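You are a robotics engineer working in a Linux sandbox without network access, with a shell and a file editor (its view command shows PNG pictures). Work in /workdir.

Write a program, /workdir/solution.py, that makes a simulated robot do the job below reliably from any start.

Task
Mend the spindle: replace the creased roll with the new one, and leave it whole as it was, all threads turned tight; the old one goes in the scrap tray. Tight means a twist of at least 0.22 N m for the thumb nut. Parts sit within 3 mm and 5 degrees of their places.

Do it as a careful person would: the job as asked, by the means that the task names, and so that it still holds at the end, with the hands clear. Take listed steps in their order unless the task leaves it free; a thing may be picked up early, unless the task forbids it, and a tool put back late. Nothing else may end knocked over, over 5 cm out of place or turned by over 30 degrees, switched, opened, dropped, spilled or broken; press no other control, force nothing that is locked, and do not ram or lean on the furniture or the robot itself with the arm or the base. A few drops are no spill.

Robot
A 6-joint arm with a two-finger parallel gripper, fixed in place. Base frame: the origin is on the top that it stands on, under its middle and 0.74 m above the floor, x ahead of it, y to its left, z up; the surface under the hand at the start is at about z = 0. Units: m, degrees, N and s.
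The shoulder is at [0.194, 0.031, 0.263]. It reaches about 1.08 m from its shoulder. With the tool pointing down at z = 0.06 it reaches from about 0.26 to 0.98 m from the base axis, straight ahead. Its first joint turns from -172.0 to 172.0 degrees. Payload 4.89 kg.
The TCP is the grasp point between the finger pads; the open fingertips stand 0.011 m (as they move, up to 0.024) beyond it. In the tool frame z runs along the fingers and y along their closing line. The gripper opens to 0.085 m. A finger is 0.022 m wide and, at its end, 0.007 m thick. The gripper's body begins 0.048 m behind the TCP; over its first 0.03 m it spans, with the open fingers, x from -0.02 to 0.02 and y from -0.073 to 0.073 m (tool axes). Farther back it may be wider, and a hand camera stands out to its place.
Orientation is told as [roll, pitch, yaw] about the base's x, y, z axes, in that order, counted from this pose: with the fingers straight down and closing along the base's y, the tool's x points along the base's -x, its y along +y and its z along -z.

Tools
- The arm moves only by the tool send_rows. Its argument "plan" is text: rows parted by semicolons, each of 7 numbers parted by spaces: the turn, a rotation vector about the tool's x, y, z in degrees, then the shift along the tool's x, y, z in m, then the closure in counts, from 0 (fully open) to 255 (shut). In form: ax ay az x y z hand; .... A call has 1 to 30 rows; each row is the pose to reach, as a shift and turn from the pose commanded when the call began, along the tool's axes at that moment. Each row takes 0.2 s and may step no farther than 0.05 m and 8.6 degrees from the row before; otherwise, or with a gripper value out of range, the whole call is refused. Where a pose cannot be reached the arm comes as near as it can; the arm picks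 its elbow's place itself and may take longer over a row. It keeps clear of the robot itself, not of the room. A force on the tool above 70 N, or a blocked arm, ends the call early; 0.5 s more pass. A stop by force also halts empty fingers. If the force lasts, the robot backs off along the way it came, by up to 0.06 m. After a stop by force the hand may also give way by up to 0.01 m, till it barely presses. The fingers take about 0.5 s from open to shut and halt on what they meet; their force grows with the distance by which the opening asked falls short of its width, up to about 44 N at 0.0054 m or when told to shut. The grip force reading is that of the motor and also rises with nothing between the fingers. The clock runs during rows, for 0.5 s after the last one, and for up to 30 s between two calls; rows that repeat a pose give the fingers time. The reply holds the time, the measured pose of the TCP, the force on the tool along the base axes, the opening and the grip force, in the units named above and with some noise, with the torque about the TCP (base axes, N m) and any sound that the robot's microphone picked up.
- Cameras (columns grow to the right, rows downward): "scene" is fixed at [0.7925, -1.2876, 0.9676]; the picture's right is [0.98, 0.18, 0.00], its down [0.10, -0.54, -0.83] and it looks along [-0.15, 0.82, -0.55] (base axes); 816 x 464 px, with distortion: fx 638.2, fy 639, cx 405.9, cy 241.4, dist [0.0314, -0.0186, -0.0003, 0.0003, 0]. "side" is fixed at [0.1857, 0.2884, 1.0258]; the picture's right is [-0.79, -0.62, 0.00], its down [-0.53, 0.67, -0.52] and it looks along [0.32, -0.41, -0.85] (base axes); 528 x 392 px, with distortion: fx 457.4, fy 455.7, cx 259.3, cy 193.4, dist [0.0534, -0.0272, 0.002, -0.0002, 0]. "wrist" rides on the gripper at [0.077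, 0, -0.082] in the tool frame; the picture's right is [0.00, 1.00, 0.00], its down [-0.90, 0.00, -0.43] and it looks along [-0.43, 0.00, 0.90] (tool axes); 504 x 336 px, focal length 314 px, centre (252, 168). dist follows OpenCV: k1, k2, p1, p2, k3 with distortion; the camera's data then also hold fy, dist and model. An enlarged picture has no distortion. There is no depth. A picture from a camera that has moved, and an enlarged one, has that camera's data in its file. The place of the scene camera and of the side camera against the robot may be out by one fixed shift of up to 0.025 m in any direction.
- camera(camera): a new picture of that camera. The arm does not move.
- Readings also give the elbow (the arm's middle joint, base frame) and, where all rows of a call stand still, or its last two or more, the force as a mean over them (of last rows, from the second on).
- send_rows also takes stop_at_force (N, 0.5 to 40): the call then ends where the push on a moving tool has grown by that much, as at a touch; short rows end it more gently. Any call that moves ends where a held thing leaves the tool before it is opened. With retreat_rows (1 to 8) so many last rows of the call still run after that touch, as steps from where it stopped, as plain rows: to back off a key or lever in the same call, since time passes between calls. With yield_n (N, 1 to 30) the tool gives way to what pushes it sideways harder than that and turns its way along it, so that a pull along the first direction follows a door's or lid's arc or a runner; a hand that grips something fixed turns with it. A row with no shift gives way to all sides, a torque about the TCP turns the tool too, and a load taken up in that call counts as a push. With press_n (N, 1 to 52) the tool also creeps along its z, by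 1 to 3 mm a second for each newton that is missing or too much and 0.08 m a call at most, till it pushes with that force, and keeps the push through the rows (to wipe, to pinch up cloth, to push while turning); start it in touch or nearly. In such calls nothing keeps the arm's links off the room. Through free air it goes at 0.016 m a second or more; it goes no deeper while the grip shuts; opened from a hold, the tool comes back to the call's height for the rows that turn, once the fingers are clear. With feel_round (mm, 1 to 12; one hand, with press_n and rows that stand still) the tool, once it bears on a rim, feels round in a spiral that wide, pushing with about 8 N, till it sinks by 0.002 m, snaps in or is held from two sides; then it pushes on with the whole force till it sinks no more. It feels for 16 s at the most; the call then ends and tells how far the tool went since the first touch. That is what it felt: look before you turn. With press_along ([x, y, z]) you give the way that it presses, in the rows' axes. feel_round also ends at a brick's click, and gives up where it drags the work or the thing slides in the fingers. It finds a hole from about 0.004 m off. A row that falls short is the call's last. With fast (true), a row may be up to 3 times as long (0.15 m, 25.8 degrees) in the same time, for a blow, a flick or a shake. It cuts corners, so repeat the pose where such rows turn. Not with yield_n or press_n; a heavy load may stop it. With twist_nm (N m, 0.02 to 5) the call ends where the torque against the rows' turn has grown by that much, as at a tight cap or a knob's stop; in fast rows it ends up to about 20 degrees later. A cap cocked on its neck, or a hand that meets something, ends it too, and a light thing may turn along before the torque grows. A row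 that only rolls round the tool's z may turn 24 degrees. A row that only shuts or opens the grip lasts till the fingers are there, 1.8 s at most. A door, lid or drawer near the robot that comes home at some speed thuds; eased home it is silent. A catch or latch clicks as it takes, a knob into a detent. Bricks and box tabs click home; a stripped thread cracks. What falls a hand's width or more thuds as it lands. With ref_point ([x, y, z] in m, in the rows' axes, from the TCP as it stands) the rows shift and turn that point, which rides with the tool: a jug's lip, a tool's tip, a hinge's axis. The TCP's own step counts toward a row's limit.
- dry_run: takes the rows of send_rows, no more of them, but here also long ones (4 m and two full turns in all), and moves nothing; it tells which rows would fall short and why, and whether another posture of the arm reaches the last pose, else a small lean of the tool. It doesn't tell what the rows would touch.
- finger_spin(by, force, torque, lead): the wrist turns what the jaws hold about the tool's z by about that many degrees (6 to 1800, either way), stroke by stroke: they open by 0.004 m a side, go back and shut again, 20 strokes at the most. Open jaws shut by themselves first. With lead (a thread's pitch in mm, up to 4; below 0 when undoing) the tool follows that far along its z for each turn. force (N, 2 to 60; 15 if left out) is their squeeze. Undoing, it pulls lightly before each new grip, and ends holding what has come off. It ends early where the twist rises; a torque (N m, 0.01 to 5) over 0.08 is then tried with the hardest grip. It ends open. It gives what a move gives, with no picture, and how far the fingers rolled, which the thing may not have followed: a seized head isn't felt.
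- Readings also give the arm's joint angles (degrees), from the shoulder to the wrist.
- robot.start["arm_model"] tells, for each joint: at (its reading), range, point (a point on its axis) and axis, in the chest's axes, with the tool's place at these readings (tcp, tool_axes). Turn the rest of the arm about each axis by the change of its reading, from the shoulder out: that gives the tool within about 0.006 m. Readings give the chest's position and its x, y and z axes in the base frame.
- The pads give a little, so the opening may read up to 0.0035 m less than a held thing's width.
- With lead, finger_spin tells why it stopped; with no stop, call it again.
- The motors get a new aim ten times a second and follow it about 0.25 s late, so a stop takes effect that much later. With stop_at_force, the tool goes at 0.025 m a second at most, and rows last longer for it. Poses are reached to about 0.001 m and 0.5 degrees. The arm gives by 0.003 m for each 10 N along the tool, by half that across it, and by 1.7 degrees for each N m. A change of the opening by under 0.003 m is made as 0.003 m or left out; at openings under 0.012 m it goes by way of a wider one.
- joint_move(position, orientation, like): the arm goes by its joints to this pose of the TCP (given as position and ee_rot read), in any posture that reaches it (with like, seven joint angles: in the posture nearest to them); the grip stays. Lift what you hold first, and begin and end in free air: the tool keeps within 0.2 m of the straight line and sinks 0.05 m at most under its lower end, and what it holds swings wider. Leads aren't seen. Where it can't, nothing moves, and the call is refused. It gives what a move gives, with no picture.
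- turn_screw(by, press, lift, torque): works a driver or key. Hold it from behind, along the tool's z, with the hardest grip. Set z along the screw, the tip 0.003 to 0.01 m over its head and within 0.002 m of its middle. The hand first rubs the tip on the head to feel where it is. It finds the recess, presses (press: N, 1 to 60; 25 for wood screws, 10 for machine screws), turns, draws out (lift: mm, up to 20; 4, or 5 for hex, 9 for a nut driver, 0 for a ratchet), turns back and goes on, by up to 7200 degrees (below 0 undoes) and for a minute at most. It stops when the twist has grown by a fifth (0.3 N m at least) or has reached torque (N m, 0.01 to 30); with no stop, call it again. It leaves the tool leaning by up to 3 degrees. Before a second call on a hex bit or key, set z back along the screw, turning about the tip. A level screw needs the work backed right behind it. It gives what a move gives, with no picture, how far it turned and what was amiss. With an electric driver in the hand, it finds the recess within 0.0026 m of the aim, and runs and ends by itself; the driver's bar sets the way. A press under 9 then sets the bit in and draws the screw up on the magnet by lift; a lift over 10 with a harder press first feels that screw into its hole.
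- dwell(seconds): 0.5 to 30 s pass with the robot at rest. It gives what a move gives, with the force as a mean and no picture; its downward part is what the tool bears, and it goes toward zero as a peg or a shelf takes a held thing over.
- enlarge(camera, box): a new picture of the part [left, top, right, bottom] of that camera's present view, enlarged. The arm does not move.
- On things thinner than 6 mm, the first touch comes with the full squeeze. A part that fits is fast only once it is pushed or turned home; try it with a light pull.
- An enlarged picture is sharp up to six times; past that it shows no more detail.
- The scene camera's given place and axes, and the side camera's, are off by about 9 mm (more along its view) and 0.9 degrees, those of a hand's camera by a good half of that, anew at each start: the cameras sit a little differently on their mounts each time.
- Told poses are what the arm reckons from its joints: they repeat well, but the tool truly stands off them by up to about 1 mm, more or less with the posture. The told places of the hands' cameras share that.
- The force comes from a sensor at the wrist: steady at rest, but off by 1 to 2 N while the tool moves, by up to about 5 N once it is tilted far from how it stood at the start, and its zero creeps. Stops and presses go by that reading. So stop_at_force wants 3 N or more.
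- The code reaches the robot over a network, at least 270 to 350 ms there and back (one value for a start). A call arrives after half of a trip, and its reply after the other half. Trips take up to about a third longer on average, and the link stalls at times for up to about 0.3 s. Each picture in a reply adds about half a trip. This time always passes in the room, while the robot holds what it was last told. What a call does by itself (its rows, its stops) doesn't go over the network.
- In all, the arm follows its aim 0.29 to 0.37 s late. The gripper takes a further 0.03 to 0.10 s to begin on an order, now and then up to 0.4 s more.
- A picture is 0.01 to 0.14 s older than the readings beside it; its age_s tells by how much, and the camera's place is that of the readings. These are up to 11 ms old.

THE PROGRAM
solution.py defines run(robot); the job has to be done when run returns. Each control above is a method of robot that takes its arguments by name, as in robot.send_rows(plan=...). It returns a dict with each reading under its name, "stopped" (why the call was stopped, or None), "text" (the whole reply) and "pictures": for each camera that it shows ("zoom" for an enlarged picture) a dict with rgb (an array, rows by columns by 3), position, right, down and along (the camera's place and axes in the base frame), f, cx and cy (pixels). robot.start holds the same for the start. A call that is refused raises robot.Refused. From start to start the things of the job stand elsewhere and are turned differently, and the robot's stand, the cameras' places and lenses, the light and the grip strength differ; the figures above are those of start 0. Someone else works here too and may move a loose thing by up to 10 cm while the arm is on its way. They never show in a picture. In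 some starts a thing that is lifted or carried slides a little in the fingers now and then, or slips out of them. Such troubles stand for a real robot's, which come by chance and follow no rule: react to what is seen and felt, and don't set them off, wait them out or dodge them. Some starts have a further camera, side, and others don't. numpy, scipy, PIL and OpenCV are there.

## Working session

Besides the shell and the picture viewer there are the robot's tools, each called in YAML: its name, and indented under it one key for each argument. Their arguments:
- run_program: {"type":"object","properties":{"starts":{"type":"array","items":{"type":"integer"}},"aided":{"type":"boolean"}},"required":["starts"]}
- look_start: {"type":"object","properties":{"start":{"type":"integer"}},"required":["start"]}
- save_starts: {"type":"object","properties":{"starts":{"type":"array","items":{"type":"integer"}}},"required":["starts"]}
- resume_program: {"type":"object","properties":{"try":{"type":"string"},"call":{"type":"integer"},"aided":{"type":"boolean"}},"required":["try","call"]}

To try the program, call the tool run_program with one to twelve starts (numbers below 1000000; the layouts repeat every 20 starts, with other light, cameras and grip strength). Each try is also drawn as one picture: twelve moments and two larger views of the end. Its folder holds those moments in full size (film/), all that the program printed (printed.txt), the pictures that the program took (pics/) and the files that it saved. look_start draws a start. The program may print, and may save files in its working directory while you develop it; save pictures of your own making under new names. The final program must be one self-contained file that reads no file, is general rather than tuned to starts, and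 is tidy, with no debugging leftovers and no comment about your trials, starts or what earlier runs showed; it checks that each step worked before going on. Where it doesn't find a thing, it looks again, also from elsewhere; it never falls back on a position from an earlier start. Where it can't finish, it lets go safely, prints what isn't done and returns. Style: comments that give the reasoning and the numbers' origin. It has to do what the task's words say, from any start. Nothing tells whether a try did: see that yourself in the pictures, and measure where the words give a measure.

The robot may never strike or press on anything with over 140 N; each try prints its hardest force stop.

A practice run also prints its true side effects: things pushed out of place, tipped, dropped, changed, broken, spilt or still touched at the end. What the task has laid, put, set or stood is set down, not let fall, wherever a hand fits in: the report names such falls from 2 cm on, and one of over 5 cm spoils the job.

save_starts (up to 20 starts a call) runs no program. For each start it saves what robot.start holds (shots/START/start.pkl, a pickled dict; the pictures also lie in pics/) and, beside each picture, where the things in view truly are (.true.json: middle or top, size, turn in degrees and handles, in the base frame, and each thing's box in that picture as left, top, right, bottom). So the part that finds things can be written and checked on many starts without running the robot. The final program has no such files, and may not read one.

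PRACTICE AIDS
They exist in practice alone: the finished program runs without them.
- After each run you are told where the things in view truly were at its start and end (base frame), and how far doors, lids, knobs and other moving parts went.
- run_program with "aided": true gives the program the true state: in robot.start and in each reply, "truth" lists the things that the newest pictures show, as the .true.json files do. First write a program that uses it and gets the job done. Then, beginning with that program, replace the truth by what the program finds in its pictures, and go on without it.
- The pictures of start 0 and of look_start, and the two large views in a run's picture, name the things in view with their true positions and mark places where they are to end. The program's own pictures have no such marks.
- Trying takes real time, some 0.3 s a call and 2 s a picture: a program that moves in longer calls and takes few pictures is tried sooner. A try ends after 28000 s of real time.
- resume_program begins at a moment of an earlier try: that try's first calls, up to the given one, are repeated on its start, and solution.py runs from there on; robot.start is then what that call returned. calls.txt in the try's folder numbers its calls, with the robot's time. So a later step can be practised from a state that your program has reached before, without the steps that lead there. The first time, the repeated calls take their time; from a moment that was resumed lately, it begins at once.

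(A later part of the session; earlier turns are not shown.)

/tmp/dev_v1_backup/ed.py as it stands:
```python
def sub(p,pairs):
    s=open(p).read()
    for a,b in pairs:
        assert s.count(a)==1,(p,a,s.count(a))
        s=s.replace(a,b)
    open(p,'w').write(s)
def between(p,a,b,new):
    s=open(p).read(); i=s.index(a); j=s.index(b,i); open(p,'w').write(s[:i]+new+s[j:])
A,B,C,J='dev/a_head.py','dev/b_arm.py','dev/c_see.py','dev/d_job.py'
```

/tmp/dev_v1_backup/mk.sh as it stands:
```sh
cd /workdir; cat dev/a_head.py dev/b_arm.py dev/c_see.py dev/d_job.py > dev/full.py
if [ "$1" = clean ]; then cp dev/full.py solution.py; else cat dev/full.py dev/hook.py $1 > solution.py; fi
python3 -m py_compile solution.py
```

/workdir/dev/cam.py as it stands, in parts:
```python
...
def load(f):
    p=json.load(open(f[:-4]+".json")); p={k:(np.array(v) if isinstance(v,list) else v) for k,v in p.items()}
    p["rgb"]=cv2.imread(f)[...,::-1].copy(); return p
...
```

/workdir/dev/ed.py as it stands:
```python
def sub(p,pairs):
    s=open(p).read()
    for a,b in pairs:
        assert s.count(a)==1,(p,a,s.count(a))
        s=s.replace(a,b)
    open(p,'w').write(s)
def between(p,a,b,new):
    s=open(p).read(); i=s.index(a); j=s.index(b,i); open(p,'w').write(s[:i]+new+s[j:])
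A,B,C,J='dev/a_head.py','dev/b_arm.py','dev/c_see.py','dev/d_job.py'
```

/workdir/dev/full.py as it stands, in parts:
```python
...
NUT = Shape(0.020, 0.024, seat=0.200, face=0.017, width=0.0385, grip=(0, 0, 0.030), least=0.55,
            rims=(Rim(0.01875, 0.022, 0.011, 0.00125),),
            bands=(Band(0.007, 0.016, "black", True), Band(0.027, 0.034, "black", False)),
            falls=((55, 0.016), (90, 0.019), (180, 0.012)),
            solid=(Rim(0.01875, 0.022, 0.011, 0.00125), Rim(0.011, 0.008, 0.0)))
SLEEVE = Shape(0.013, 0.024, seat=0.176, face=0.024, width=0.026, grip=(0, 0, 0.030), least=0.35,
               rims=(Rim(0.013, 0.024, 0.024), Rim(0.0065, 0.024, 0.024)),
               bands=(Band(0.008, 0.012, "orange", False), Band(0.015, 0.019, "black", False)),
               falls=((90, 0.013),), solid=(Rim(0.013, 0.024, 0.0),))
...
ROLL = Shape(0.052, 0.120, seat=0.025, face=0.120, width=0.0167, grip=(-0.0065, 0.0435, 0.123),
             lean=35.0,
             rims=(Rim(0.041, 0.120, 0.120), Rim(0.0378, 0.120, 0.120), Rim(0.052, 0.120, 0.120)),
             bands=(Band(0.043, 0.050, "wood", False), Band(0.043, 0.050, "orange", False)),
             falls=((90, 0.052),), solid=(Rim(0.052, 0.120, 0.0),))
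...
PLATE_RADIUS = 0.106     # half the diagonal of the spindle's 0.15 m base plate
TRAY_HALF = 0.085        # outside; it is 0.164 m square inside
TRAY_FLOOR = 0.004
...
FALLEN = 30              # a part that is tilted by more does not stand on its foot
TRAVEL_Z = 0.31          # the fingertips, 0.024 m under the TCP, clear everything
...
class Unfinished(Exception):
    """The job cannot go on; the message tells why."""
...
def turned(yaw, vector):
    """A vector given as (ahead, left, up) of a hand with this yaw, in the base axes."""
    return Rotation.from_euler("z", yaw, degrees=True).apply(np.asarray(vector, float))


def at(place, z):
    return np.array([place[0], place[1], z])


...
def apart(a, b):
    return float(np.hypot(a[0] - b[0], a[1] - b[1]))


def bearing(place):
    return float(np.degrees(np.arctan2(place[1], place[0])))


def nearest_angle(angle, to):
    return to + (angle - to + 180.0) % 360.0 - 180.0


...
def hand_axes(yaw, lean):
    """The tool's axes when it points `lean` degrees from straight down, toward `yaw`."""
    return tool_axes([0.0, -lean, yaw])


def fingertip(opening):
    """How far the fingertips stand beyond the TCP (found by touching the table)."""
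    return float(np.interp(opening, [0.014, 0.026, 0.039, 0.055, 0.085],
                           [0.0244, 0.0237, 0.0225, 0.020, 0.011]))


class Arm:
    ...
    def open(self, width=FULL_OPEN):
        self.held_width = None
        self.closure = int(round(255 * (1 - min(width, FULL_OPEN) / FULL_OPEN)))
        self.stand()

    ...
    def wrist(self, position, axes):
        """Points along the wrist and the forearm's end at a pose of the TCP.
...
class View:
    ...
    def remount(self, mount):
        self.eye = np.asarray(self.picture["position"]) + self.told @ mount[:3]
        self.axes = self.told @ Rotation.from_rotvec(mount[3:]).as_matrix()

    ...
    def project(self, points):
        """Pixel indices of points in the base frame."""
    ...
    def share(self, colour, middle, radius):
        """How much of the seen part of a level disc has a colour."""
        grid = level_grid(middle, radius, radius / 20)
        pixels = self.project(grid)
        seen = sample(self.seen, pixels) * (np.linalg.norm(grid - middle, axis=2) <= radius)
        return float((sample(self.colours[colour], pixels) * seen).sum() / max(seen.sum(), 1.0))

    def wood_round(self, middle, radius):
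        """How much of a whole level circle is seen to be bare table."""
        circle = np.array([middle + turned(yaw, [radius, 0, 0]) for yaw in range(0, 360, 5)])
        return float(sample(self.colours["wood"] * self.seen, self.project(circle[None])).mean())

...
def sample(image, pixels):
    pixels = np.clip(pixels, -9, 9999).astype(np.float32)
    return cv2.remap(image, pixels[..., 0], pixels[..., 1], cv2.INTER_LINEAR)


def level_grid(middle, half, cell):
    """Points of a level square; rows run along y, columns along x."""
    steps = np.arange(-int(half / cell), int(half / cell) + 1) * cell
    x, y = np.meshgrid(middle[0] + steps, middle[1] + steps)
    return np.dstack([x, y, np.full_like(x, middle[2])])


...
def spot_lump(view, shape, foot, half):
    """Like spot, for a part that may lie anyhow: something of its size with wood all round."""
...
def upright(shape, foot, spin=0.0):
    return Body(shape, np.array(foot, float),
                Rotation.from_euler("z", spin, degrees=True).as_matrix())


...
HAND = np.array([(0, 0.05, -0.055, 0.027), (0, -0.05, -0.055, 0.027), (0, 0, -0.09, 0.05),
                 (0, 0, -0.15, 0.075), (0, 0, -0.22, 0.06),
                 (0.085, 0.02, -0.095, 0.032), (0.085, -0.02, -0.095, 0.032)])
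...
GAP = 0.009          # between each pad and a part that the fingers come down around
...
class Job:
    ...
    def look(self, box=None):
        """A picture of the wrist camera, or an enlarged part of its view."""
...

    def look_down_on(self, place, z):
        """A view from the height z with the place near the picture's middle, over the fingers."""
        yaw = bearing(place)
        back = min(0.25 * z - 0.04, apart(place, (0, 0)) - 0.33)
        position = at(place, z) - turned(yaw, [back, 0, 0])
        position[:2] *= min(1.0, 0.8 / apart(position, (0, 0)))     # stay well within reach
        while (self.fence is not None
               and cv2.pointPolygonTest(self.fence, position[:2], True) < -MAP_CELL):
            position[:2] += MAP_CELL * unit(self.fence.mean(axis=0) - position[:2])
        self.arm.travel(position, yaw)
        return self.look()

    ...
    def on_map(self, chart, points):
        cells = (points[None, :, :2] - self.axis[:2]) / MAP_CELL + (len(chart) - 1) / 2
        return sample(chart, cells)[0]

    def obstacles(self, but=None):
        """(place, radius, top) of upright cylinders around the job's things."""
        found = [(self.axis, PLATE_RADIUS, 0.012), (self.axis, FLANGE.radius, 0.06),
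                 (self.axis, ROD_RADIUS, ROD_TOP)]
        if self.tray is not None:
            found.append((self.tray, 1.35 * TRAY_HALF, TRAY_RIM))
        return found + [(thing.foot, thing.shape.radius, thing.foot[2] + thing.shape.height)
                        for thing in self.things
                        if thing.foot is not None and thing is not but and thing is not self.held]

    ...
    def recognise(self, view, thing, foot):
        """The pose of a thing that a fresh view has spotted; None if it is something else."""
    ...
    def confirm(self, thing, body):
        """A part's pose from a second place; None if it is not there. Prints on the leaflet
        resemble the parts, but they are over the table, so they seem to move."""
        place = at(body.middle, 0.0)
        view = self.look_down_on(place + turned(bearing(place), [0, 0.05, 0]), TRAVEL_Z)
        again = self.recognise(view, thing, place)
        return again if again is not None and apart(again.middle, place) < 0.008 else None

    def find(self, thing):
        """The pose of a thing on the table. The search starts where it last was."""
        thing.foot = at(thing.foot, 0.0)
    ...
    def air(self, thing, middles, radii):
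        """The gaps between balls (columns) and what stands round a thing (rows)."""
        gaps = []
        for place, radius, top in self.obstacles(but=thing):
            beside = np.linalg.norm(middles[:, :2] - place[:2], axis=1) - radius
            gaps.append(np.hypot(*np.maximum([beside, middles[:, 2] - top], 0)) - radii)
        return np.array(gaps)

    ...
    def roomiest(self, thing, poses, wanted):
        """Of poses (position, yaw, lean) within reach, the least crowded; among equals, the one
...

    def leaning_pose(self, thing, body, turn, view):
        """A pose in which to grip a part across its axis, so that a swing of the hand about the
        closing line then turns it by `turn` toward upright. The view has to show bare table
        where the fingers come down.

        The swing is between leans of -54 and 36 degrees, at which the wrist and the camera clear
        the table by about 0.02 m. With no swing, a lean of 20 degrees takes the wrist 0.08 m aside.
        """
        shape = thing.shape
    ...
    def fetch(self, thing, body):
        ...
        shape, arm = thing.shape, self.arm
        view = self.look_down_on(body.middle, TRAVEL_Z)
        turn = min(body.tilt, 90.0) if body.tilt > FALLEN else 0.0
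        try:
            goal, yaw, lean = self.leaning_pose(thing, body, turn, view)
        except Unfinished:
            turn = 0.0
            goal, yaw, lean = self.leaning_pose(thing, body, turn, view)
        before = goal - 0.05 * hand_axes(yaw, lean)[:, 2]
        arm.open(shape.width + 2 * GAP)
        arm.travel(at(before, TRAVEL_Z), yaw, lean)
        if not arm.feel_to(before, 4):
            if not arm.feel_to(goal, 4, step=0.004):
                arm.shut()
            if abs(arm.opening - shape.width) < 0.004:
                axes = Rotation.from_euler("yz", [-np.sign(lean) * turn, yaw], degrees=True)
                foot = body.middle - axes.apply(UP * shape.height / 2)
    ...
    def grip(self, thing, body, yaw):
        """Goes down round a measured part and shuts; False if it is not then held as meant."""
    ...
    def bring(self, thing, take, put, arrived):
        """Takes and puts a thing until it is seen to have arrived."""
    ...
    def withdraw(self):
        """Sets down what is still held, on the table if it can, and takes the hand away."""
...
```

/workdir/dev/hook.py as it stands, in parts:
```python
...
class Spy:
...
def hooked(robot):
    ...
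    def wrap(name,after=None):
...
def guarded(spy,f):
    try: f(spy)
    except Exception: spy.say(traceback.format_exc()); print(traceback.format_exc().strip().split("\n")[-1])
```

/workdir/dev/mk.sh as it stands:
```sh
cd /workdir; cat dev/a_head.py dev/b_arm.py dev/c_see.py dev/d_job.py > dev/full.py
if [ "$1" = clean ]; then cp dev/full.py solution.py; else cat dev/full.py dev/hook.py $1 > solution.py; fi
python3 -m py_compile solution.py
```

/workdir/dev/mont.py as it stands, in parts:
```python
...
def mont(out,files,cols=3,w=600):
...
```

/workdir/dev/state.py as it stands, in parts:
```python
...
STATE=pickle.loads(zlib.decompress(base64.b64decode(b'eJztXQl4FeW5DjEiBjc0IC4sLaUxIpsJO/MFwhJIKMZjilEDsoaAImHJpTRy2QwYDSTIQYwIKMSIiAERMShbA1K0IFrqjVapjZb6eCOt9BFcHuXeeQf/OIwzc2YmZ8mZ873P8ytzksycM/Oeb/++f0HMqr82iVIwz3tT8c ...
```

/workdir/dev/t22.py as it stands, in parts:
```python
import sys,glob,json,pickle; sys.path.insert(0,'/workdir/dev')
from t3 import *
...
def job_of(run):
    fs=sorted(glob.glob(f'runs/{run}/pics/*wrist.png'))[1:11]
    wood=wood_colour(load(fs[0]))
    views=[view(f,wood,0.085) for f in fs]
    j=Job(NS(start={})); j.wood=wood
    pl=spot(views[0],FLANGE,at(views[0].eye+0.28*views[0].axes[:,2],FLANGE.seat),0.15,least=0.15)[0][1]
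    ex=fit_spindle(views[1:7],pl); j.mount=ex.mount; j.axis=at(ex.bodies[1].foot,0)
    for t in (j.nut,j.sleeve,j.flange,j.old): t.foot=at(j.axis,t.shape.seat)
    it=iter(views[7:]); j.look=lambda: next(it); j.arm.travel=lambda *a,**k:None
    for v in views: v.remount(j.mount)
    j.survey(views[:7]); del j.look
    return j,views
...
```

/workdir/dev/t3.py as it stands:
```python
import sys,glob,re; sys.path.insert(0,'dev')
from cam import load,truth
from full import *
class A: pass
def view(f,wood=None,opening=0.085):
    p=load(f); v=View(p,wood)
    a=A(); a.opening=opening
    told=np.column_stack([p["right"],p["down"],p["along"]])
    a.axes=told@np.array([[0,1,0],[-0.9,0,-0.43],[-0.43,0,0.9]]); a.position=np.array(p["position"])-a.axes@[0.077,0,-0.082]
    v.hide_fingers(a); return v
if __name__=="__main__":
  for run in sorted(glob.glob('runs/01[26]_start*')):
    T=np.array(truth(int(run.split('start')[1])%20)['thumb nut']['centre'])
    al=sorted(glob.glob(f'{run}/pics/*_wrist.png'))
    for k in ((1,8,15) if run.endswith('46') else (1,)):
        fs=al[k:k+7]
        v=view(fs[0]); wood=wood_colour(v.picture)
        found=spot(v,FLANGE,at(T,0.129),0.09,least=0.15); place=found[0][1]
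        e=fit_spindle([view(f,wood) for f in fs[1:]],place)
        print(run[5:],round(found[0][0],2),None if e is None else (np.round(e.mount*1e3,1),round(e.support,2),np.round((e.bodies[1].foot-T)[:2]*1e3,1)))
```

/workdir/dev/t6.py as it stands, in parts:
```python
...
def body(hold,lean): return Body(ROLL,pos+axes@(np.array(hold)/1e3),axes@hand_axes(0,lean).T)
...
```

View /workdir/runs/051_start126/film.png

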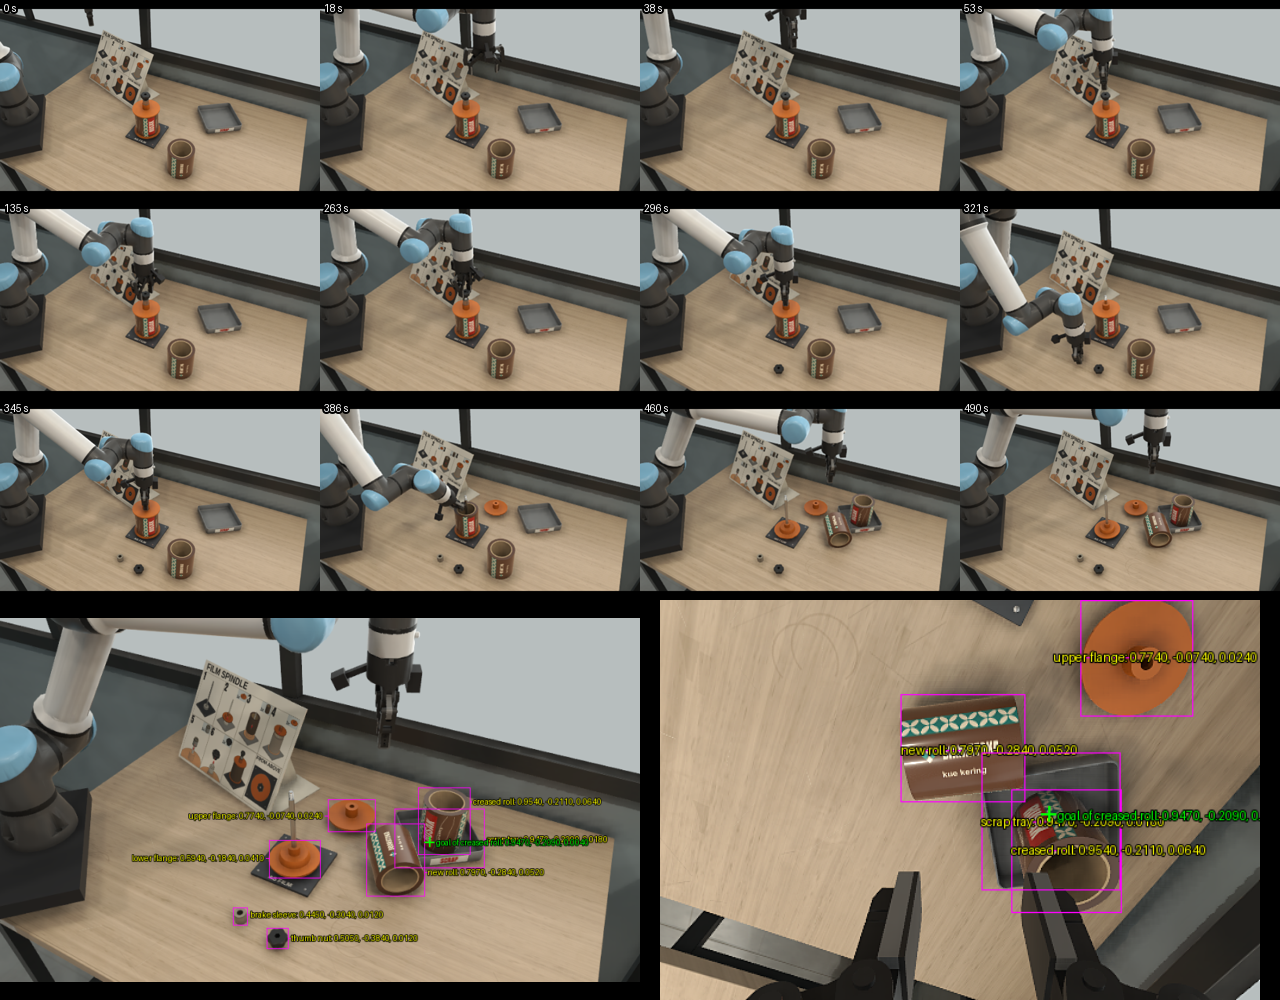

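View /workdir/runs/051_start141/film.png

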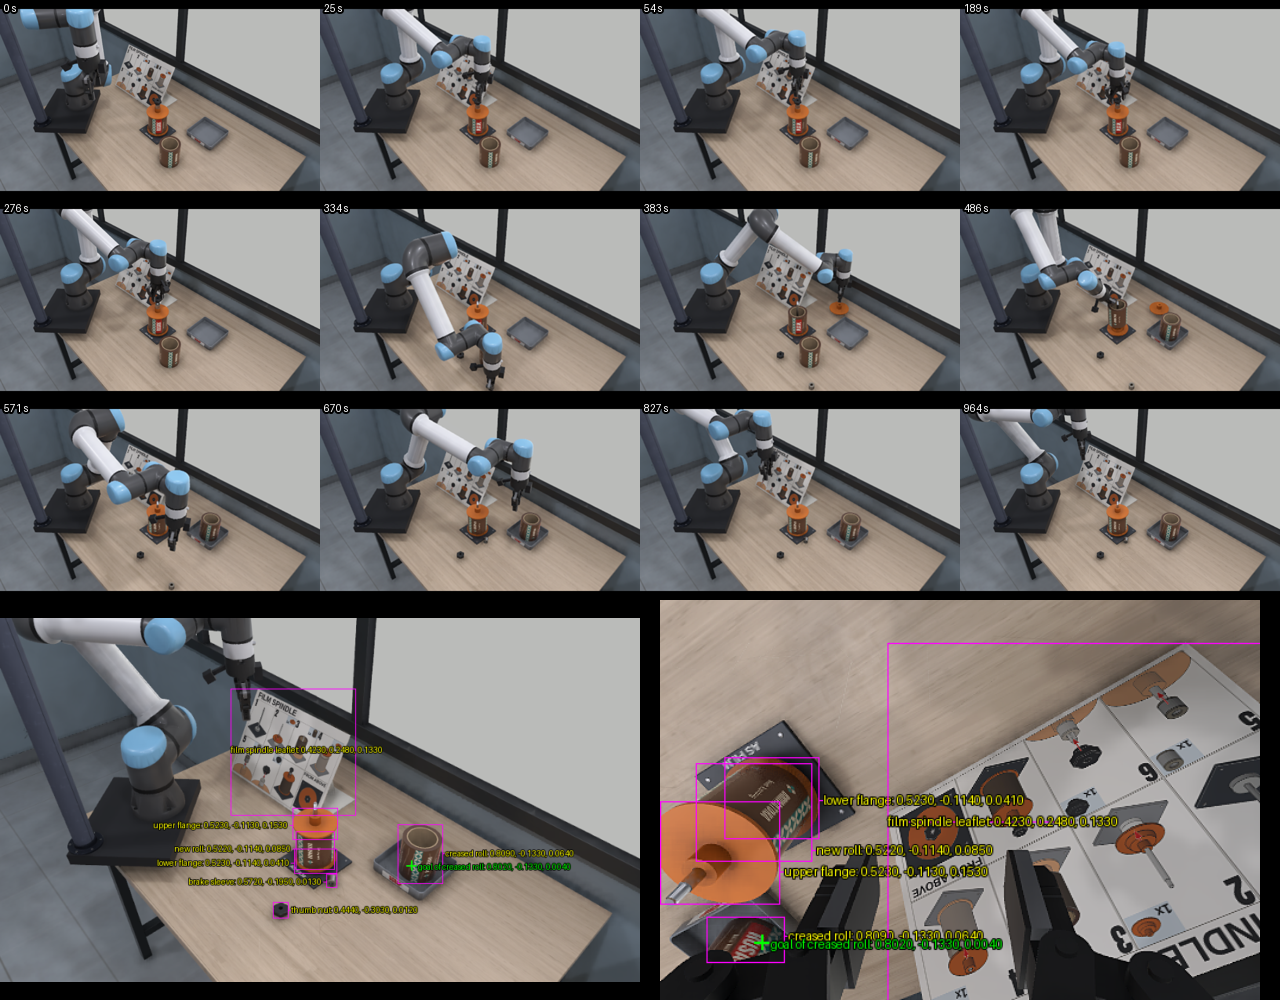

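```bash
cd /workdir && dev/L 051_start141 | grep "recognise brake" | awk '{print}' | grep -E "at \[ ?0\.5[4-9]" ; dev/L 051_start141 | sed -n 86,120p | grep -v recognise; grep -E "^\[(193|194|195|239|240|241)\]" runs/051_start141/log.txt | cut -c1-250; grep -E "^\[(13[0-6])\]" runs/051_start126/log.txt | cut -c1-250; sh dev/T 051_start1{36,37,38,39,40,42,43,44,45,46} 2>&1 | cut -c1-170
```

```text
[273] recognise brake sleeve at [ 0.572 -0.194  0.   ] sup [0.16, 0.86] tilt 90 head 84 err [-1.2  0.7 -0.1] tilt 90 yaw 174.0
[277] recognise brake sleeve at [ 0.571 -0.194  0.   ] sup [0.13, 0.24] NONE
[325] recognise brake sleeve at [ 0.566 -0.197  0.   ] sup [0.16, 0.95] tilt 90 head 84 err [-1.1  0.6 -0.3] tilt 90 yaw 174.0
[329] recognise brake sleeve at [ 0.571 -0.194  0.   ] sup [0.14, 0.35] NONE
[377] recognise brake sleeve at [ 0.574 -0.196  0.   ] sup [0.06, 0.3] NONE
[421] recognise brake sleeve at [ 0.592 -0.783  0.   ] sup [0.04, 0.35] NONE
[443] recognise brake sleeve at [ 0.597 -0.792  0.   ] sup [0.09, 0.38] NONE
[182] roomiest brake sleeve [ 0.602 -0.472  0.03 ] yaw -12 lean 0 crowd 0.05
[188] sight brake sleeve ok
[192] check_hold hold [-0.1  0.1 30.3] lean 0.6 True sup 0.94 err [ 0.8 -0.  -0.6] tilt 0 yaw -45.0
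[192] stack brake sleeve
[194] roomiest brake sleeve [ 0.523 -0.113  0.206] yaw -12 lean 1 crowd 3.12
[195] HEARD ['heard: thud']
[195] STOP stopped in row 12: the held thing left the tool; the commanded pose is now the measured one
[195] EXC in stack Lost()
[195] recover brake sleeve
[197] seated brake sleeve False
[197] pick brake sleeve
[197] find brake sleeve
[222] confirm brake sleeve 
[227] roomiest brake sleeve [ 0.742 -0.249  0.03 ] yaw 58 lean 0 crowd 2.19
[233] sight brake sleeve ok
[238] check_hold hold [ 0.2  0.3 30.4] lean 0.2 True sup 0.88 err [ 0.4  0.  -0.5] tilt 180 yaw 168.0
[238] stack brake sleeve
[240] roomiest brake sleeve [ 0.524 -0.113  0.206] yaw 58 lean 0 crowd 3.12
[241] HEARD ['heard: thud']
[241] STOP stopped in row 7: the held thing left the tool; the commanded pose is now the measured one
[241] EXC in stack Lost()
[241] recover brake sleeve
[243] seated brake sleeve False
[243] pick brake sleeve
[243] find brake sleeve
[194] roomiest brake sleeve [ 0.523 -0.113  0.206] yaw -12 lean 1 crowd 3.12
[195]   . send_rows  t 594.0 [0.5706, -0.3285, 0.2683] [-0.2, -0.3, -12.2] F [0.4, -0.9, -0.4] T [0.13, 0.03, 0.0] op 0.0 STOP stopped in row 12: the held thing left the tool; the commanded pose is now the measured on ['heard: thud']
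[195] HEARD ['heard: thud']
[195] STOP stopped in row 12: the held thing left the tool; the commanded pose is now the measured one
[195] EXC in stack Lost()
[195] recover brake sleeve
[240] roomiest brake sleeve [ 0.524 -0.113  0.206] yaw 58 lean 0 crowd 3.12
[241]   . send_rows  t 660.7 [0.7418, -0.2498, 0.2243] [-0.2, -0.1, 57.7] F [-0.1, -0.5, -1.3] T [0.08, -0.03, -0.01] op 0.0 STOP stopped in row 7: the held thing left the tool; the commanded pose is now the measured one ['heard: thud']
[241] HEARD ['heard: thud']
[241] STOP stopped in row 7: the held thing left the tool; the commanded pose is now the measured one
[241] EXC in stack Lost()
[241] recover brake sleeve
[130]   . send_rows  t 442.5 [0.6741, -0.3764, 0.122] [0.1, -35.2, -17.4] F [-1.9, 0.9, -0.8] T [-0.16, -0.22, 0.01] op 0.0343  
[131]   . send_rows  t 444.4 [0.6741, -0.3765, 0.1221] [0.4, -35.2, -17.6] F [-2.0, 0.6, -0.6] T [-0.08, -0.3, -0.02] op 0.0167  
[132] check_hold hold [ 65.4 -43.4 103.7] lean 35.3 True sup 0.79 err [-0.6 -0.2 -0.5] tilt 0 yaw -77.0
[132] stack new roll
[134] roomiest new roll [ 0.56  -0.157  0.147] yaw 42 lean 35 crowd 2.63
[135]   . send_rows  t 449.5 [0.6747, -0.3756, 0.2913] [0.0, -34.9, -17.4] F [-2.4, 0.5, -2.0] T [-0.14, -0.37, 0.04] op 0.0 STOP stopped in row 6: the held thing left the tool; the commanded pose is now the measured one 
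[135] STOP stopped in row 6: the held thing left the tool; the commanded pose is now the measured one
[135] EXC in stack Lost()
[135] recover new roll
[136]   . send_rows  t 451.0 [0.6747, -0.3757, 0.2913] [0.0, -35.0, -17.4] F [-2.4, 0.4, -1.7] T [-0.13, -0.34, 0.04] op 0.0348  
== 051_start136
[36] SLID thumb nut [-0.8  0.  19.1  0. ] -> [ 1.5 -0.5 20.   0. ] z 0.226 t 273.8 held since 125.7
[40] SLID thumb nut [ 1.5 -0.5 20.   0. ] -> [ 0.6 -0.3 25.1  0. ] z 0.027 t 281.2 held since 125.7
[43] SLID thumb nut [ 0.6 -0.3 25.1  0. ] -> [ 0.9 -0.  29.5  0. ] z 0.028 t 285.3 held since 125.7
[249] fastened True torque 0.37
   feel_round: 1
== 051_start137
[40] SLID thumb nut [ 0.6  0.1 18.4  0. ] -> [ 0.9 -0.  19.1  3. ] z 0.226 t 276.1 held since 147.1
[240] fastened True torque 0.36
   feel_round: 0
== 051_start138
[250] fastened True torque 0.45
   feel_round: 2
== 051_start139
[42] SLID thumb nut [-1.   0.2 20.5  1. ] -> [-0.8  0.4 23.1  0. ] z 0.029 t 293.7 held since 132.6
[45] SLID thumb nut [-0.8  0.4 23.1  0. ] -> [-0.   0.1 23.7  3. ] z 0.032 t 298.1 held since 132.6
[116] STOP stopped in row 16: the held thing left the tool; the commanded pose is now the measured one
[116] EXC in scrap Lost()
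[122] scrapped creased roll False
[139] STOP stopped in row 10: the held thing left the tool; the commanded pose is now the measured one
[139] EXC in scrap Lost()
[145] scrapped creased roll False
[190] SLID new roll [ 30.7 -43.2  54.2   1. ] -> [ 30.3 -43.1  56.2   2. ] z 0.086 t 582.3 held since 566.6
[275] SLID thumb nut [-0.   0.3 31.   3. ] -> [-0.4 -0.1 30.4  1. ] z 0.235 t 745.2 held since 740.8
[281] STOP the grip shut on nothing
[281] EXC in screw_on Lost()
[289] seated thumb nut False
[289] fastened False torque 0.00
[323] fastened True torque 0.49
   feel_round: 2
== 051_start140
[41] SLID thumb nut [ 1.5  0.7 17.3  1. ] -> [-0.1 -1.6 17.3  1. ] z 0.034 t 267.1 held since 133.0
[114] SLID creased roll [ 32.1 -44.3  53.9   0. ] -> [ 28.8 -44.9  58.1   3. ] z 0.115 t 403.8 held since 396.7
[116] SLID creased roll [ 28.8 -44.9  58.1   3. ] -> [ 28.6 -45.4  58.    1. ] z 0.118 t 408.0 held since 396.7
[132] MOVED new roll [ 0.65  -0.363  0.06 ] -> [ 0.722 -0.387  0.06 ] tilt 0 hand [0.6551, -0.3177, 0.123]
[258] fastened True torque 0.37
   feel_round: 1
== 051_start142
[162] SLID upper flange [ 0.6  0.4 26.8  0. ] -> [ 0.4 -0.4 33.3  0. ] z 0.182 t 538.2 held since 530.8
[163] SLID upper flange [ 0.4 -0.4 33.3  0. ] -> [ 0.6  0.2 39.4  0. ] z 0.153 t 541.9 held since 530.8
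[190] HEARD ['heard: thud']
[190] STOP stopped in row 14: the held thing left the tool; the commanded pose is now the measured one
[190] MOVED thumb nut [ 0.334 -0.444  0.012] -> [ 0.298 -0.527  0.018] tilt 167 hand [0.4449, -0.2924, 0.2683]
[190] EXC in stack Lost()
[202] recognise brake sleeve at [ 0.564 -0.285  0.   ] sup [0.2, 0.34] NONE
[204] recognise brake sleeve at [ 0.6   -0.149  0.   ] sup [0.11, 0.35] NONE
[206] recognise brake sleeve at [ 0.576 -0.326  0.   ] sup [0.06, 0.29] NONE
[208] recognise brake sleeve at [ 0.545 -0.193  0.   ] sup [0.07, 0.24] NONE
[212] recognise brake sleeve at [ 0.6   -0.147  0.   ] sup [0.12, 0.37] NONE
[214] recognise brake sleeve at [ 0.572 -0.318  0.   ] sup [0.08, 0.3] NONE
[216] recognise brake sleeve at [ 0.491 -0.35   0.   ] sup [0.08, 0.37] NONE
[220] recognise brake sleeve at [ 0.309 -0.538  0.   ] sup [0.17, 0.44] NONE
[222] recognise brake sleeve at [ 0.308 -0.533  0.   ] sup [0.22, 0.35] NONE
[226] recognise brake sleeve at [ 0.554 -0.263  0.   ] sup [0.3, 0.45] NONE
[228] recognise brake sleeve at [ 0.601 -0.146  0.   ] sup [0.12, 0.39] NONE
[230] recognise brake sleeve at [ 0.467 -0.021  0.   ] sup [0.14, 0.47] NONE
[236] seated brake sleeve False
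[298] MOVED thumb nut [ 0.298 -0.527  0.018] -> [ 0.306 -0.537  0.012] tilt 179 hand [0.3288, -0.5377, 0.0257]
[302] still_bare False
[303] SLID thumb nut [  2.5   0.5  26.3 179. ] -> [ 3.3 -0.2 26.3 90. ] z 0.152 t 801.1 held since 793.8
[305] check_hold hold [ 8.3  0.5 34.4] lean 35.8 False sup 0.39 err [ 1.  -0.3  2.5] tilt 90 yaw 20.0
[312] check_hold hold [ 8.3  0.5 34.4] lean 35.8 False sup 0.47 err [-0.  -0.1  1.9] tilt 90 yaw 19.0
[312] lower (0.0, 0.022) -> 0.0099 hold [ 8.3  0.5 34.4] lean 35.8 None sup 0.47 err [-0.  -0.1  1.9] tilt 90 yaw 19.0
[326] EXC in roomiest Unfinished('the arm has no room at a place of the thumb nut')
[341] check_hold hold [-0.9  0.9 29.4] lean 19.9 False sup 0.44 err [0.5 0.9 0.1] tilt 90 yaw 41.0
[344] check_hold hold [-0.9  0.9 29.4] lean 19.9 False sup 0.49 err [ 0.6  0.6 -0. ] tilt 90 yaw 41.0
[344] lower (0.0, 0.022) -> 0.0070 hold [-0.9  0.9 29.4] lean 19.9 None sup 0.49 err [ 0.6  0.6 -0. ] tilt 90 yaw 41.0
[368] still_bare False
[369] SLID thumb nut [ 6.8  0.2 21.2 90. ] -> [ 7.2 -0.3 21.3  1. ] z 0.154 t 943.0 held since 936.1
[413] fastened True torque 0.37
   feel_round: 1
== 051_start143
[243] fastened True torque 0.39
   feel_round: 1
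== 051_start144
[241] fastened True torque 0.35
   feel_round: 0
== 051_start145
[244] fastened True torque 0.36
   feel_round: 0
== 051_start146
[238] fastened True torque 0.36
   feel_round: 0
```

```bash
cd /workdir && cat dev/mont.py | head -20; cat dev/x6.py; cat > dev/t31.py <<'E'
import sys; sys.path.insert(0,'/workdir/dev')
from t22 import *
run='051_start141'
j,_=job_of(run)
T=np.array([0.572,-0.195,0.013])
j.old.foot=np.array([0.809,-0.133,0.004]); j.new.foot=at(j.axis,0.025); j.nut.foot=np.array([0.444,-0.303,0])
fs=[f for f in sorted(glob.glob(f'runs/{run}/pics/*wrist.png')) if int(f.split('/')[-1].split('_')[0])>=275]
ims=[]
for f in fs:
    v=view(f,j.wood,0.044); v.remount(j.mount)
    p=v.project(T)
    if 20<p[0]<484 and 20<p[1]<316:
        s=[(round(a,2),np.round(b[:2],3).tolist()) for a,b in spot_lump(v,SLEEVE,at(T,0),0.03)]
        print(f[-14:],np.round(v.eye,2),s,round(float(j.on_map(j.bare,T[None])[0]),3),round(v.wood_round(at(T,0),0.022),2))
        im=cv2.getRectSubPix(v.rgb.astype(np.uint8)[...,::-1].copy(),(120,120),tuple(map(float,p)))
        im=cv2.resize(im,None,fx=2,fy=2); cv2.putText(im,f[-13:-10],(4,16),0,0.5,(0,0,255),1); ims.append(im)
mont('m.png',ims[:20],5,240)
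E
python3 dev/t31.py
```

```text
import sys,cv2,numpy as np
def mont(out,files,cols=3,w=600):
    ims=[]
    for f in files:
        im=cv2.imread(f) if isinstance(f,str) else f
        h=int(w*2/3); k=min(w/im.shape[1],h/im.shape[0])
        im=cv2.resize(im,None,fx=k,fy=k,interpolation=cv2.INTER_AREA if k<1 else cv2.INTER_CUBIC)
        c=np.zeros((h,w,3),np.uint8); c[:min(h,im.shape[0]),:min(w,im.shape[1])]=im[:h,:w]
        if isinstance(f,str): cv2.putText(c,f.split('/')[-1][:-4],(4,16),0,0.5,(0,255,0),1)
        ims.append(c)
    while len(ims)%cols: ims.append(np.zeros_like(ims[0]))
    cv2.imwrite(out,np.vstack([np.hstack(ims[i:i+cols]) for i in range(0,len(ims),cols)]))
if __name__=="__main__":
    mont('/workdir/m.png',sys.argv[3:],int(sys.argv[1]),int(sys.argv[2]))
def _go(robot):
    j=Job(robot); j.__dict__.update(STATE); robot.job=j
    j.arm.closure=int(255*(1-j.arm.opening/0.085))
    robot.start=dict(robot.start,pictures=robot.camera(camera="scene")["pictures"])
    for t in (j.sleeve,j.flange,j.new): t.foot=at(j.axis,t.shape.seat)
    j.sleeve.foot=at(j.axis,0); j.nut.foot=np.array([0.449,-0.339,0]); j.old.foot=np.array([0.84,-0.208,0.004])
    j.locate(j.sleeve)
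    for s in j.steps[-2:]: j.bring(*s[1:])
    print("done",j.torque); j.withdraw()
def run(robot):
    import copy
    spy=hooked(robot); guarded(spy,_go)
/298_wrist.png [ 0.47 -0.2   0.44] [(0.61, [0.571, -0.195])] 0.022 0.79
/302_wrist.png [ 0.48 -0.11  0.39] [(0.39, [0.576, -0.195]), (0.38, [0.601, -0.181])] 0.022 0.3
/321_wrist.png [ 0.46 -0.06  0.44] [(0.39, [0.571, -0.213])] 0.022 0.0
/352_wrist.png [ 0.31 -0.18  0.44] [(0.67, [0.57, -0.195])] 0.022 0.73
/356_wrist.png [ 0.48 -0.11  0.39] [(0.4, [0.575, -0.195])] 0.022 0.33
/393_wrist.png [ 0.33 -0.32  0.44] [(0.59, [0.569, -0.195])] 0.022 0.71
/401_wrist.png [ 0.3  -0.06  0.44] [] 0.022 0.09
/410_wrist.png [0.45 0.06 0.44] [] 0.022 0.0
/434_wrist.png [0.29 0.05 0.44] [] 0.022 0.0
/457_wrist.png [ 0.19 -0.17  0.44] [(0.63, [0.572, -0.195])] 0.022 0.58
/461_wrist.png [ 0.17 -0.18  0.39] [(0.66, [0.574, -0.195])] 0.022 0.55
/482_wrist.png [ 0.27 -0.29  0.44] [(0.59, [0.57, -0.195])] 0.022 0.64
/490_wrist.png [ 0.24 -0.08  0.44] [(0.48, [0.568, -0.199])] 0.022 0.45
/504_wrist.png [0.25 0.06 0.44] [(0.3, [0.564, -0.208])] 0.022 0.05
```

```bash
cd /workdir && ls shots | head -3; cat shots/1/pics/*scene*.true.json 2>/dev/null | python3 -c "
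import json,sys
d=json.load(sys.stdin)
for t in (d if isinstance(d,list) else d.get('things',d)): print({k:t[k] for k in t if k!='box'})" | cut -c1-220; python3 dev/mont.py 2 560 runs/051_start141/pics/{298_wrist,300_zoom,302_wrist,354_zoom}.png
```

```text
0
1
10
{'name': 'lower flange', 'centre': [0.523, -0.113, 0.041], 'size': [0.12, 0.12, 0.041], 'yaw': -45.0, 'tilt': 0, 'foot_top_z': [0.02, 0.061]}
{'name': 'new roll', 'centre': [0.592, -0.314, 0.06], 'size': [0.104, 0.104, 0.12], 'yaw': -142.0, 'tilt': 0, 'foot_top_z': [0.0, 0.12]}
{'name': 'upper flange', 'centre': [0.523, -0.113, 0.153], 'size': [0.12, 0.12, 0.047], 'yaw': -45.0, 'tilt': 0, 'foot_top_z': [0.129, 0.176]}
{'name': 'brake sleeve', 'centre': [0.523, -0.113, 0.188], 'size': [0.026, 0.026, 0.024], 'yaw': -45.0, 'tilt': 0, 'foot_top_z': [0.176, 0.2]}
{'name': 'thumb nut', 'centre': [0.523, -0.113, 0.212], 'size': [0.039, 0.039, 0.024], 'yaw': -45.0, 'tilt': 0, 'foot_top_z': [0.2, 0.224]}
{'name': 'creased roll', 'centre': [0.523, -0.113, 0.085], 'size': [0.104, 0.104, 0.12], 'yaw': -45.0, 'tilt': 0, 'foot_top_z': [0.025, 0.145]}
{'name': 'film scrap', 'top': [0.802, -0.133, 0.004], 'size': [0.164, 0.164], 'yaw': -44.0}
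```

View /workdir/m.png

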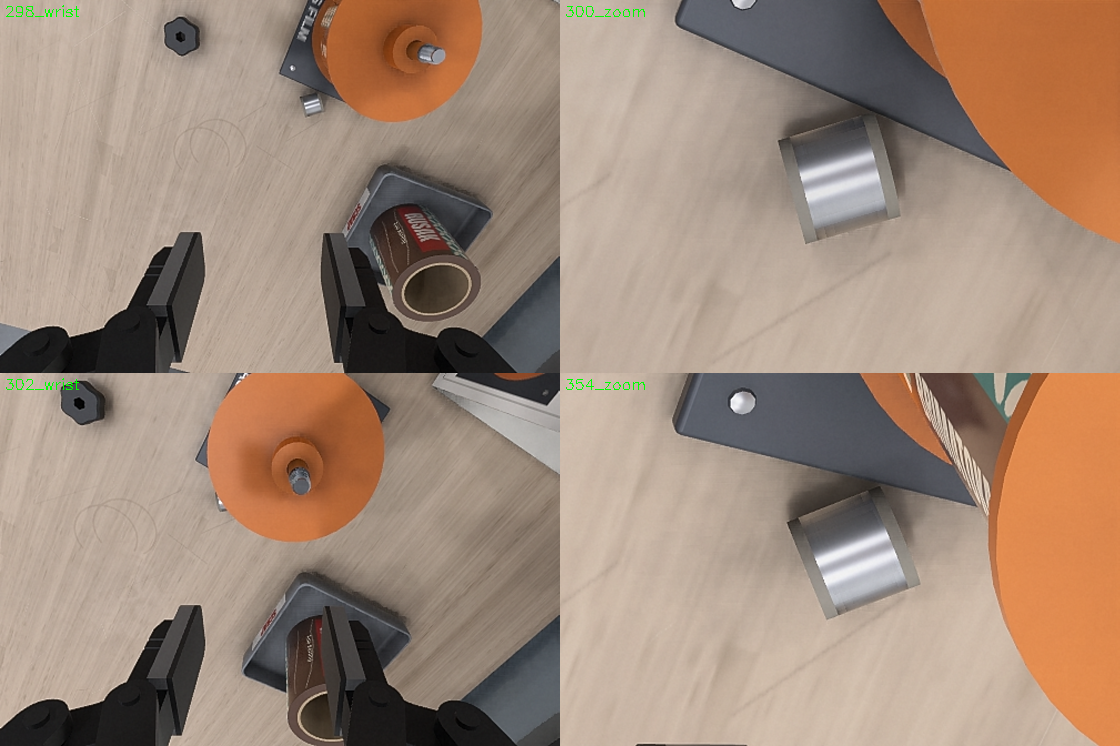

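```bash
cd /workdir && python3 - <<'E'
import sys; sys.path.insert(0,'dev')
from ed import *
sub(A,[('''TRAY_HALF = 0.085 ''','''PLATE_TOP = 0.012
TRAY_HALF = 0.085 ''')])
sub(J,[('''    def look_down_on(self, place, z):
        """A view from the height z with the place near the picture's middle, over the fingers."""
        yaw = bearing(place)
        back = min(0.25 * z - 0.04, apart(place, (0, 0)) - 0.33)
        position = at(place, z) - turned(yaw, [back, 0, 0])
        position[:2] *= min(1.0, 0.8 / apart(position, (0, 0)))     # stay well within reach
''','''    def look_down_on(self, place, z, turn=0):
        """A view from the height z with the place near the picture's middle, over the fingers.
        The camera is on the robot's side of the place, or `turn` degrees round from there."""
        yaw = bearing(place) + turn
        position = at(place, z) - turned(yaw, [0.25 * z - 0.04, 0, 0])
        reach = apart(position, (0, 0))
        position[:2] *= np.clip(reach, 0.33, 0.8) / reach      # well within the arm's range
'''),
('(self.axis, PLATE_RADIUS, 0.012)','(self.axis, PLATE_RADIUS, PLATE_TOP)'),
('''        place = at(body.middle, 0.0)
        view = self.look_down_on(place + turned(bearing(place), [0, 0.05, 0]), TRAVEL_Z)
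        again = self.recognise(view, thing, place)
        return again if again is not None and apart(again.middle, place) < 0.008 else None
''','''        place = at(body.middle, 0.0)
        for turn in (35, -35, 90, -90):     # the stack may hide it from one side
            again = self.recognise(self.look_down_on(place, TRAVEL_Z, turn), thing, place)
            if again is not None and apart(again.middle, place) < 0.008:
                return again
        return None
'''),
])
between(J,'    def leaning_pose(','        before = goal - 0.05','''    def leaning_poses(self, thing, body, turn, floor, view):
        """Poses in which to grip a part across its axis, so that a swing of the hand about the
        closing line then turns it by `turn` toward upright. The fingers stay over `floor`; if
        that is the table, the view has to show it bare where they come down.

        The swing is between leans of -54 and 36 degrees, at which the wrist and the camera clear
        the table by about 0.02 m. With no swing, a lean of 20 degrees takes the wrist 0.08 m aside.
        """
        shape = thing.shape
        if shape is ROLL:       # a finger has to enter its core lengthwise, but it lies higher
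            leans = (-54, 54)
        else:
            leans = (-max(0.6 * turn, 20), max(0.4 * turn, 20)) if turn else (-20, 0, 20)
        if not FALLEN < body.tilt < 135:      # what stands on an end is alike all round
            ends = range(0, 360, 30)
        elif shape is SLEEVE and not turn:    # as long as it is wide, it can be moved by its ends
            ends = (90, 270) if floor else (0, 90, 180, 270)
        else:                                 # sleeve and roll may be stood on either end
            ends = (0,) if shape is NUT and turn else (0, 180)
        for end, lean, left in product(ends, leans, {shape.grip[1], -shape.grip[1]}):
            top = bearing(body.axes[:, 2]) + end
            yaw = top + 180 * (lean > 0)
            beside = turned(top, [0, shape.width / 2 + GAP + 0.004, 0])
            bare = min(view.share("wood", at(body.middle + side * beside, 0.0), 0.008)
                       for side in (-1, 1)) > 0.5
            # Off the middle, toward the hand's side; upright, by enough to pass a tray's rim.
            aside = max(0.003 if lean else 0.006, shape.height / 2 - 0.017)
            tips = body.middle + turned(top, [aside, left, -0.005])
            tips[2] = max(tips[2], floor + 0.003 + 0.011 * abs(np.sin(np.radians(lean))))
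            axes = hand_axes(yaw, lean)
            position = tips - fingertip(shape.width) * axes[:, 2]
            # The balls stand out about 0.01 m from the hand that they wrap.
            clear = self.air(thing, position + HAND[:, :3] @ axes.T, HAND[:, 3]).min() > -0.01
            if clear and (bare or floor or shape is ROLL):
                yield position, nearest_angle(yaw, bearing(tips)), lean

    def fetch(self, thing, body):
        """Takes a fallen or cramped part, which is in view, with a leaning hand and parks it in
        the open. Where there is room, a fallen one is turned toward upright, by a quarter turn at
        most. One that has rolled against the base plate is held by what stands over the plate."""
        shape, arm, view = thing.shape, self.arm, self.look()
        swing = min(body.tilt, 90.0) if body.tilt > FALLEN else 0.0
        for turn, floor in ((swing, 0.0), (0.0, 0.0), (0.0, PLATE_TOP)):
            with suppress(Unfinished):
                poses = self.leaning_poses(thing, body, turn, floor, view)
                goal, yaw, lean = self.roomiest(thing, poses, bearing(body.middle))
                break
        else:
            raise Unfinished(f"the {thing.name} lies where the hand cannot take it")
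''')
E
python3 dev/t25.py 051_start141 && cp dev/state.py dev/state141.py; python3 dev/t25.py 051_start126 && cp dev/state.py dev/state126.py
cat > dev/x7.py <<'E'
def _go(robot):
    j=Job(robot); j.__dict__.update(STATE); robot.job=j
    j.arm.closure=int(255*(1-j.arm.opening/0.085))
    robot.start=dict(robot.start,pictures=robot.camera(camera="scene")["pictures"])
    for t in (j.sleeve,j.flange,j.new): t.foot=at(j.axis,t.shape.seat)
    j.sleeve.foot=np.array([0.55,-0.28,0]); j.nut.foot=np.array([0.444,-0.303,0]); j.old.foot=np.array([0.809,-0.133,0.004])
    for s in j.steps[-2:-1]: j.bring(*s[1:])
    print("done",j.torque); j.withdraw()
def run(robot):
    spy=hooked(robot); guarded(spy,_go)
E
cat > dev/x8.py <<'E'
def _go(robot):
    j=Job(robot); j.__dict__.update(STATE); robot.job=j
    j.arm.closure=int(255*(1-j.arm.opening/0.085))
    robot.start=dict(robot.start,pictures=robot.camera(camera="scene")["pictures"])
    j.new.foot=np.array([0.668,-0.419,0]); j.flange.foot=np.array([0.774,-0.074,0])
    j.sleeve.foot=np.array([0.445,-0.304,0]); j.nut.foot=np.array([0.505,-0.384,0]); j.old.foot=np.array([0.954,-0.211,0.004])
    for s in j.steps[4:5]: j.bring(*s[1:])
    print("done",j.torque); j.withdraw()
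def run(robot):
    spy=hooked(robot); guarded(spy,_go)
E
sh dev/mk.sh "dev/state141.py dev/x7.py"; sed -n 240,246p runs/051_start141/calls.txt
cat > dev/t32.py <<'E'
import sys; sys.path.insert(0,'/workdir/dev')
from t22 import *
run='051_start141'
j,views=job_of(run)
# plate height: the level at which the plate's dark mask agrees best between views
fs=[f'runs/{run}/pics/{k}_wrist.png' for k in (298,352,393,457,461,482)]
vs=[view(f,j.wood,0.044) for f in fs]
for v in vs: v.remount(j.mount)
for z in np.arange(0.004,0.0165,0.001):
    g=level_grid(at(j.axis+turned(-90,[0.087,0,0]),z),0.012,0.0005)
    a=np.array([sample(v.rgb,v.project(g)).mean(axis=2) for v in vs])
    print(round(z,3),round(float(a.std(axis=0).mean()),2))
E
python3 dev/t32.py
```

```text
[ 0.52321761 -0.1130617   0.        ] [ 0.80721761 -0.1290617   0.004     ] 48.0 [ 0.00504113 -0.0015323  -0.00101541 -0.00884888  0.00713993 -0.00699655]
[ 0.59372243 -0.18446049  0.        ] [ 0.93772243 -0.20446049  0.004     ] 84.0 [-0.00462349 -0.00834027 -0.00040881 -0.00078714  0.00202708 -0.00327001]
240 658.7 s dry_run
241 660.7 s send_rows
242 662.4 s send_rows
243 667.0 s send_rows
244 670.5 s send_rows
245 670.8 s camera
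246 671.4 s enlarge
0.004 7.89
0.005 7.18
0.006 6.72
0.007 6.66
0.008 7.03
0.009 7.68
0.01 8.43
0.011 9.2
0.012 9.98
0.013 10.77
0.014 11.56
0.015 12.32
0.016 13.04
```

```bash
cd /workdir && python3 - <<'E'
import sys; sys.path.insert(0,'dev')
from ed import *
sub(A,[('PLATE_TOP = 0.012','PLATE_TOP = 0.008')])
sub(J,[('''            yaw = top + 180 * (lean > 0)
''','''            # A leaning hand comes from the top's side; an upright one faces away from the robot.
            yaw = top + 180 * (lean > 0 if lean else turned(-top, body.middle)[0] < 0)
''')])
E
sh dev/mk.sh "dev/state141.py dev/x7.py"
```

```text
(no output)
```

resume_program:
  try: "051_start141"
  call: 243
  aided: true

```text
start 141: the program ran to its end; ended at 680 s after 10 calls; force stops 0; side effects: none; picture: runs/052_start141/film.png
truly, at the start (base frame, m): lower flange middle [0.523, -0.113, 0.041], turned -45.0 degrees; new roll middle [0.592, -0.314, 0.06], turned -142.0 degrees; upper flange middle [0.523, -0.113, 0.153], turned -45.0 degrees; brake sleeve middle [0.523, -0.113, 0.188], turned -45.0 degrees; thumb nut middle [0.523, -0.113, 0.212], turned -45.0 degrees; creased roll middle [0.523, -0.113, 0.085], turned -45.0 degrees; film scrap top [0.802, -0.133, 0.004], turned -44.0 degrees
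truly, at the end (base frame, m): lower flange middle [0.523, -0.114, 0.041], turned -45.0 degrees; new roll middle [0.522, -0.114, 0.085], turned -71.0 degrees; upper flange middle [0.523, -0.113, 0.153], turned -50.0 degrees; brake sleeve middle [0.572, -0.195, 0.013], turned 174.0 degrees; thumb nut middle [0.444, -0.303, 0.012], turned -58.0 degrees; creased roll middle [0.809, -0.133, 0.064], turned -161.0 degrees; film scrap top [0.802, -0.133, 0.004], turned -44.0 degrees; scrap tray middle [0.802, -0.133, 0.018], turned -44.0 degrees
<run_path>.Unfinished: the brake sleeve lies where the hand cannot take it
```

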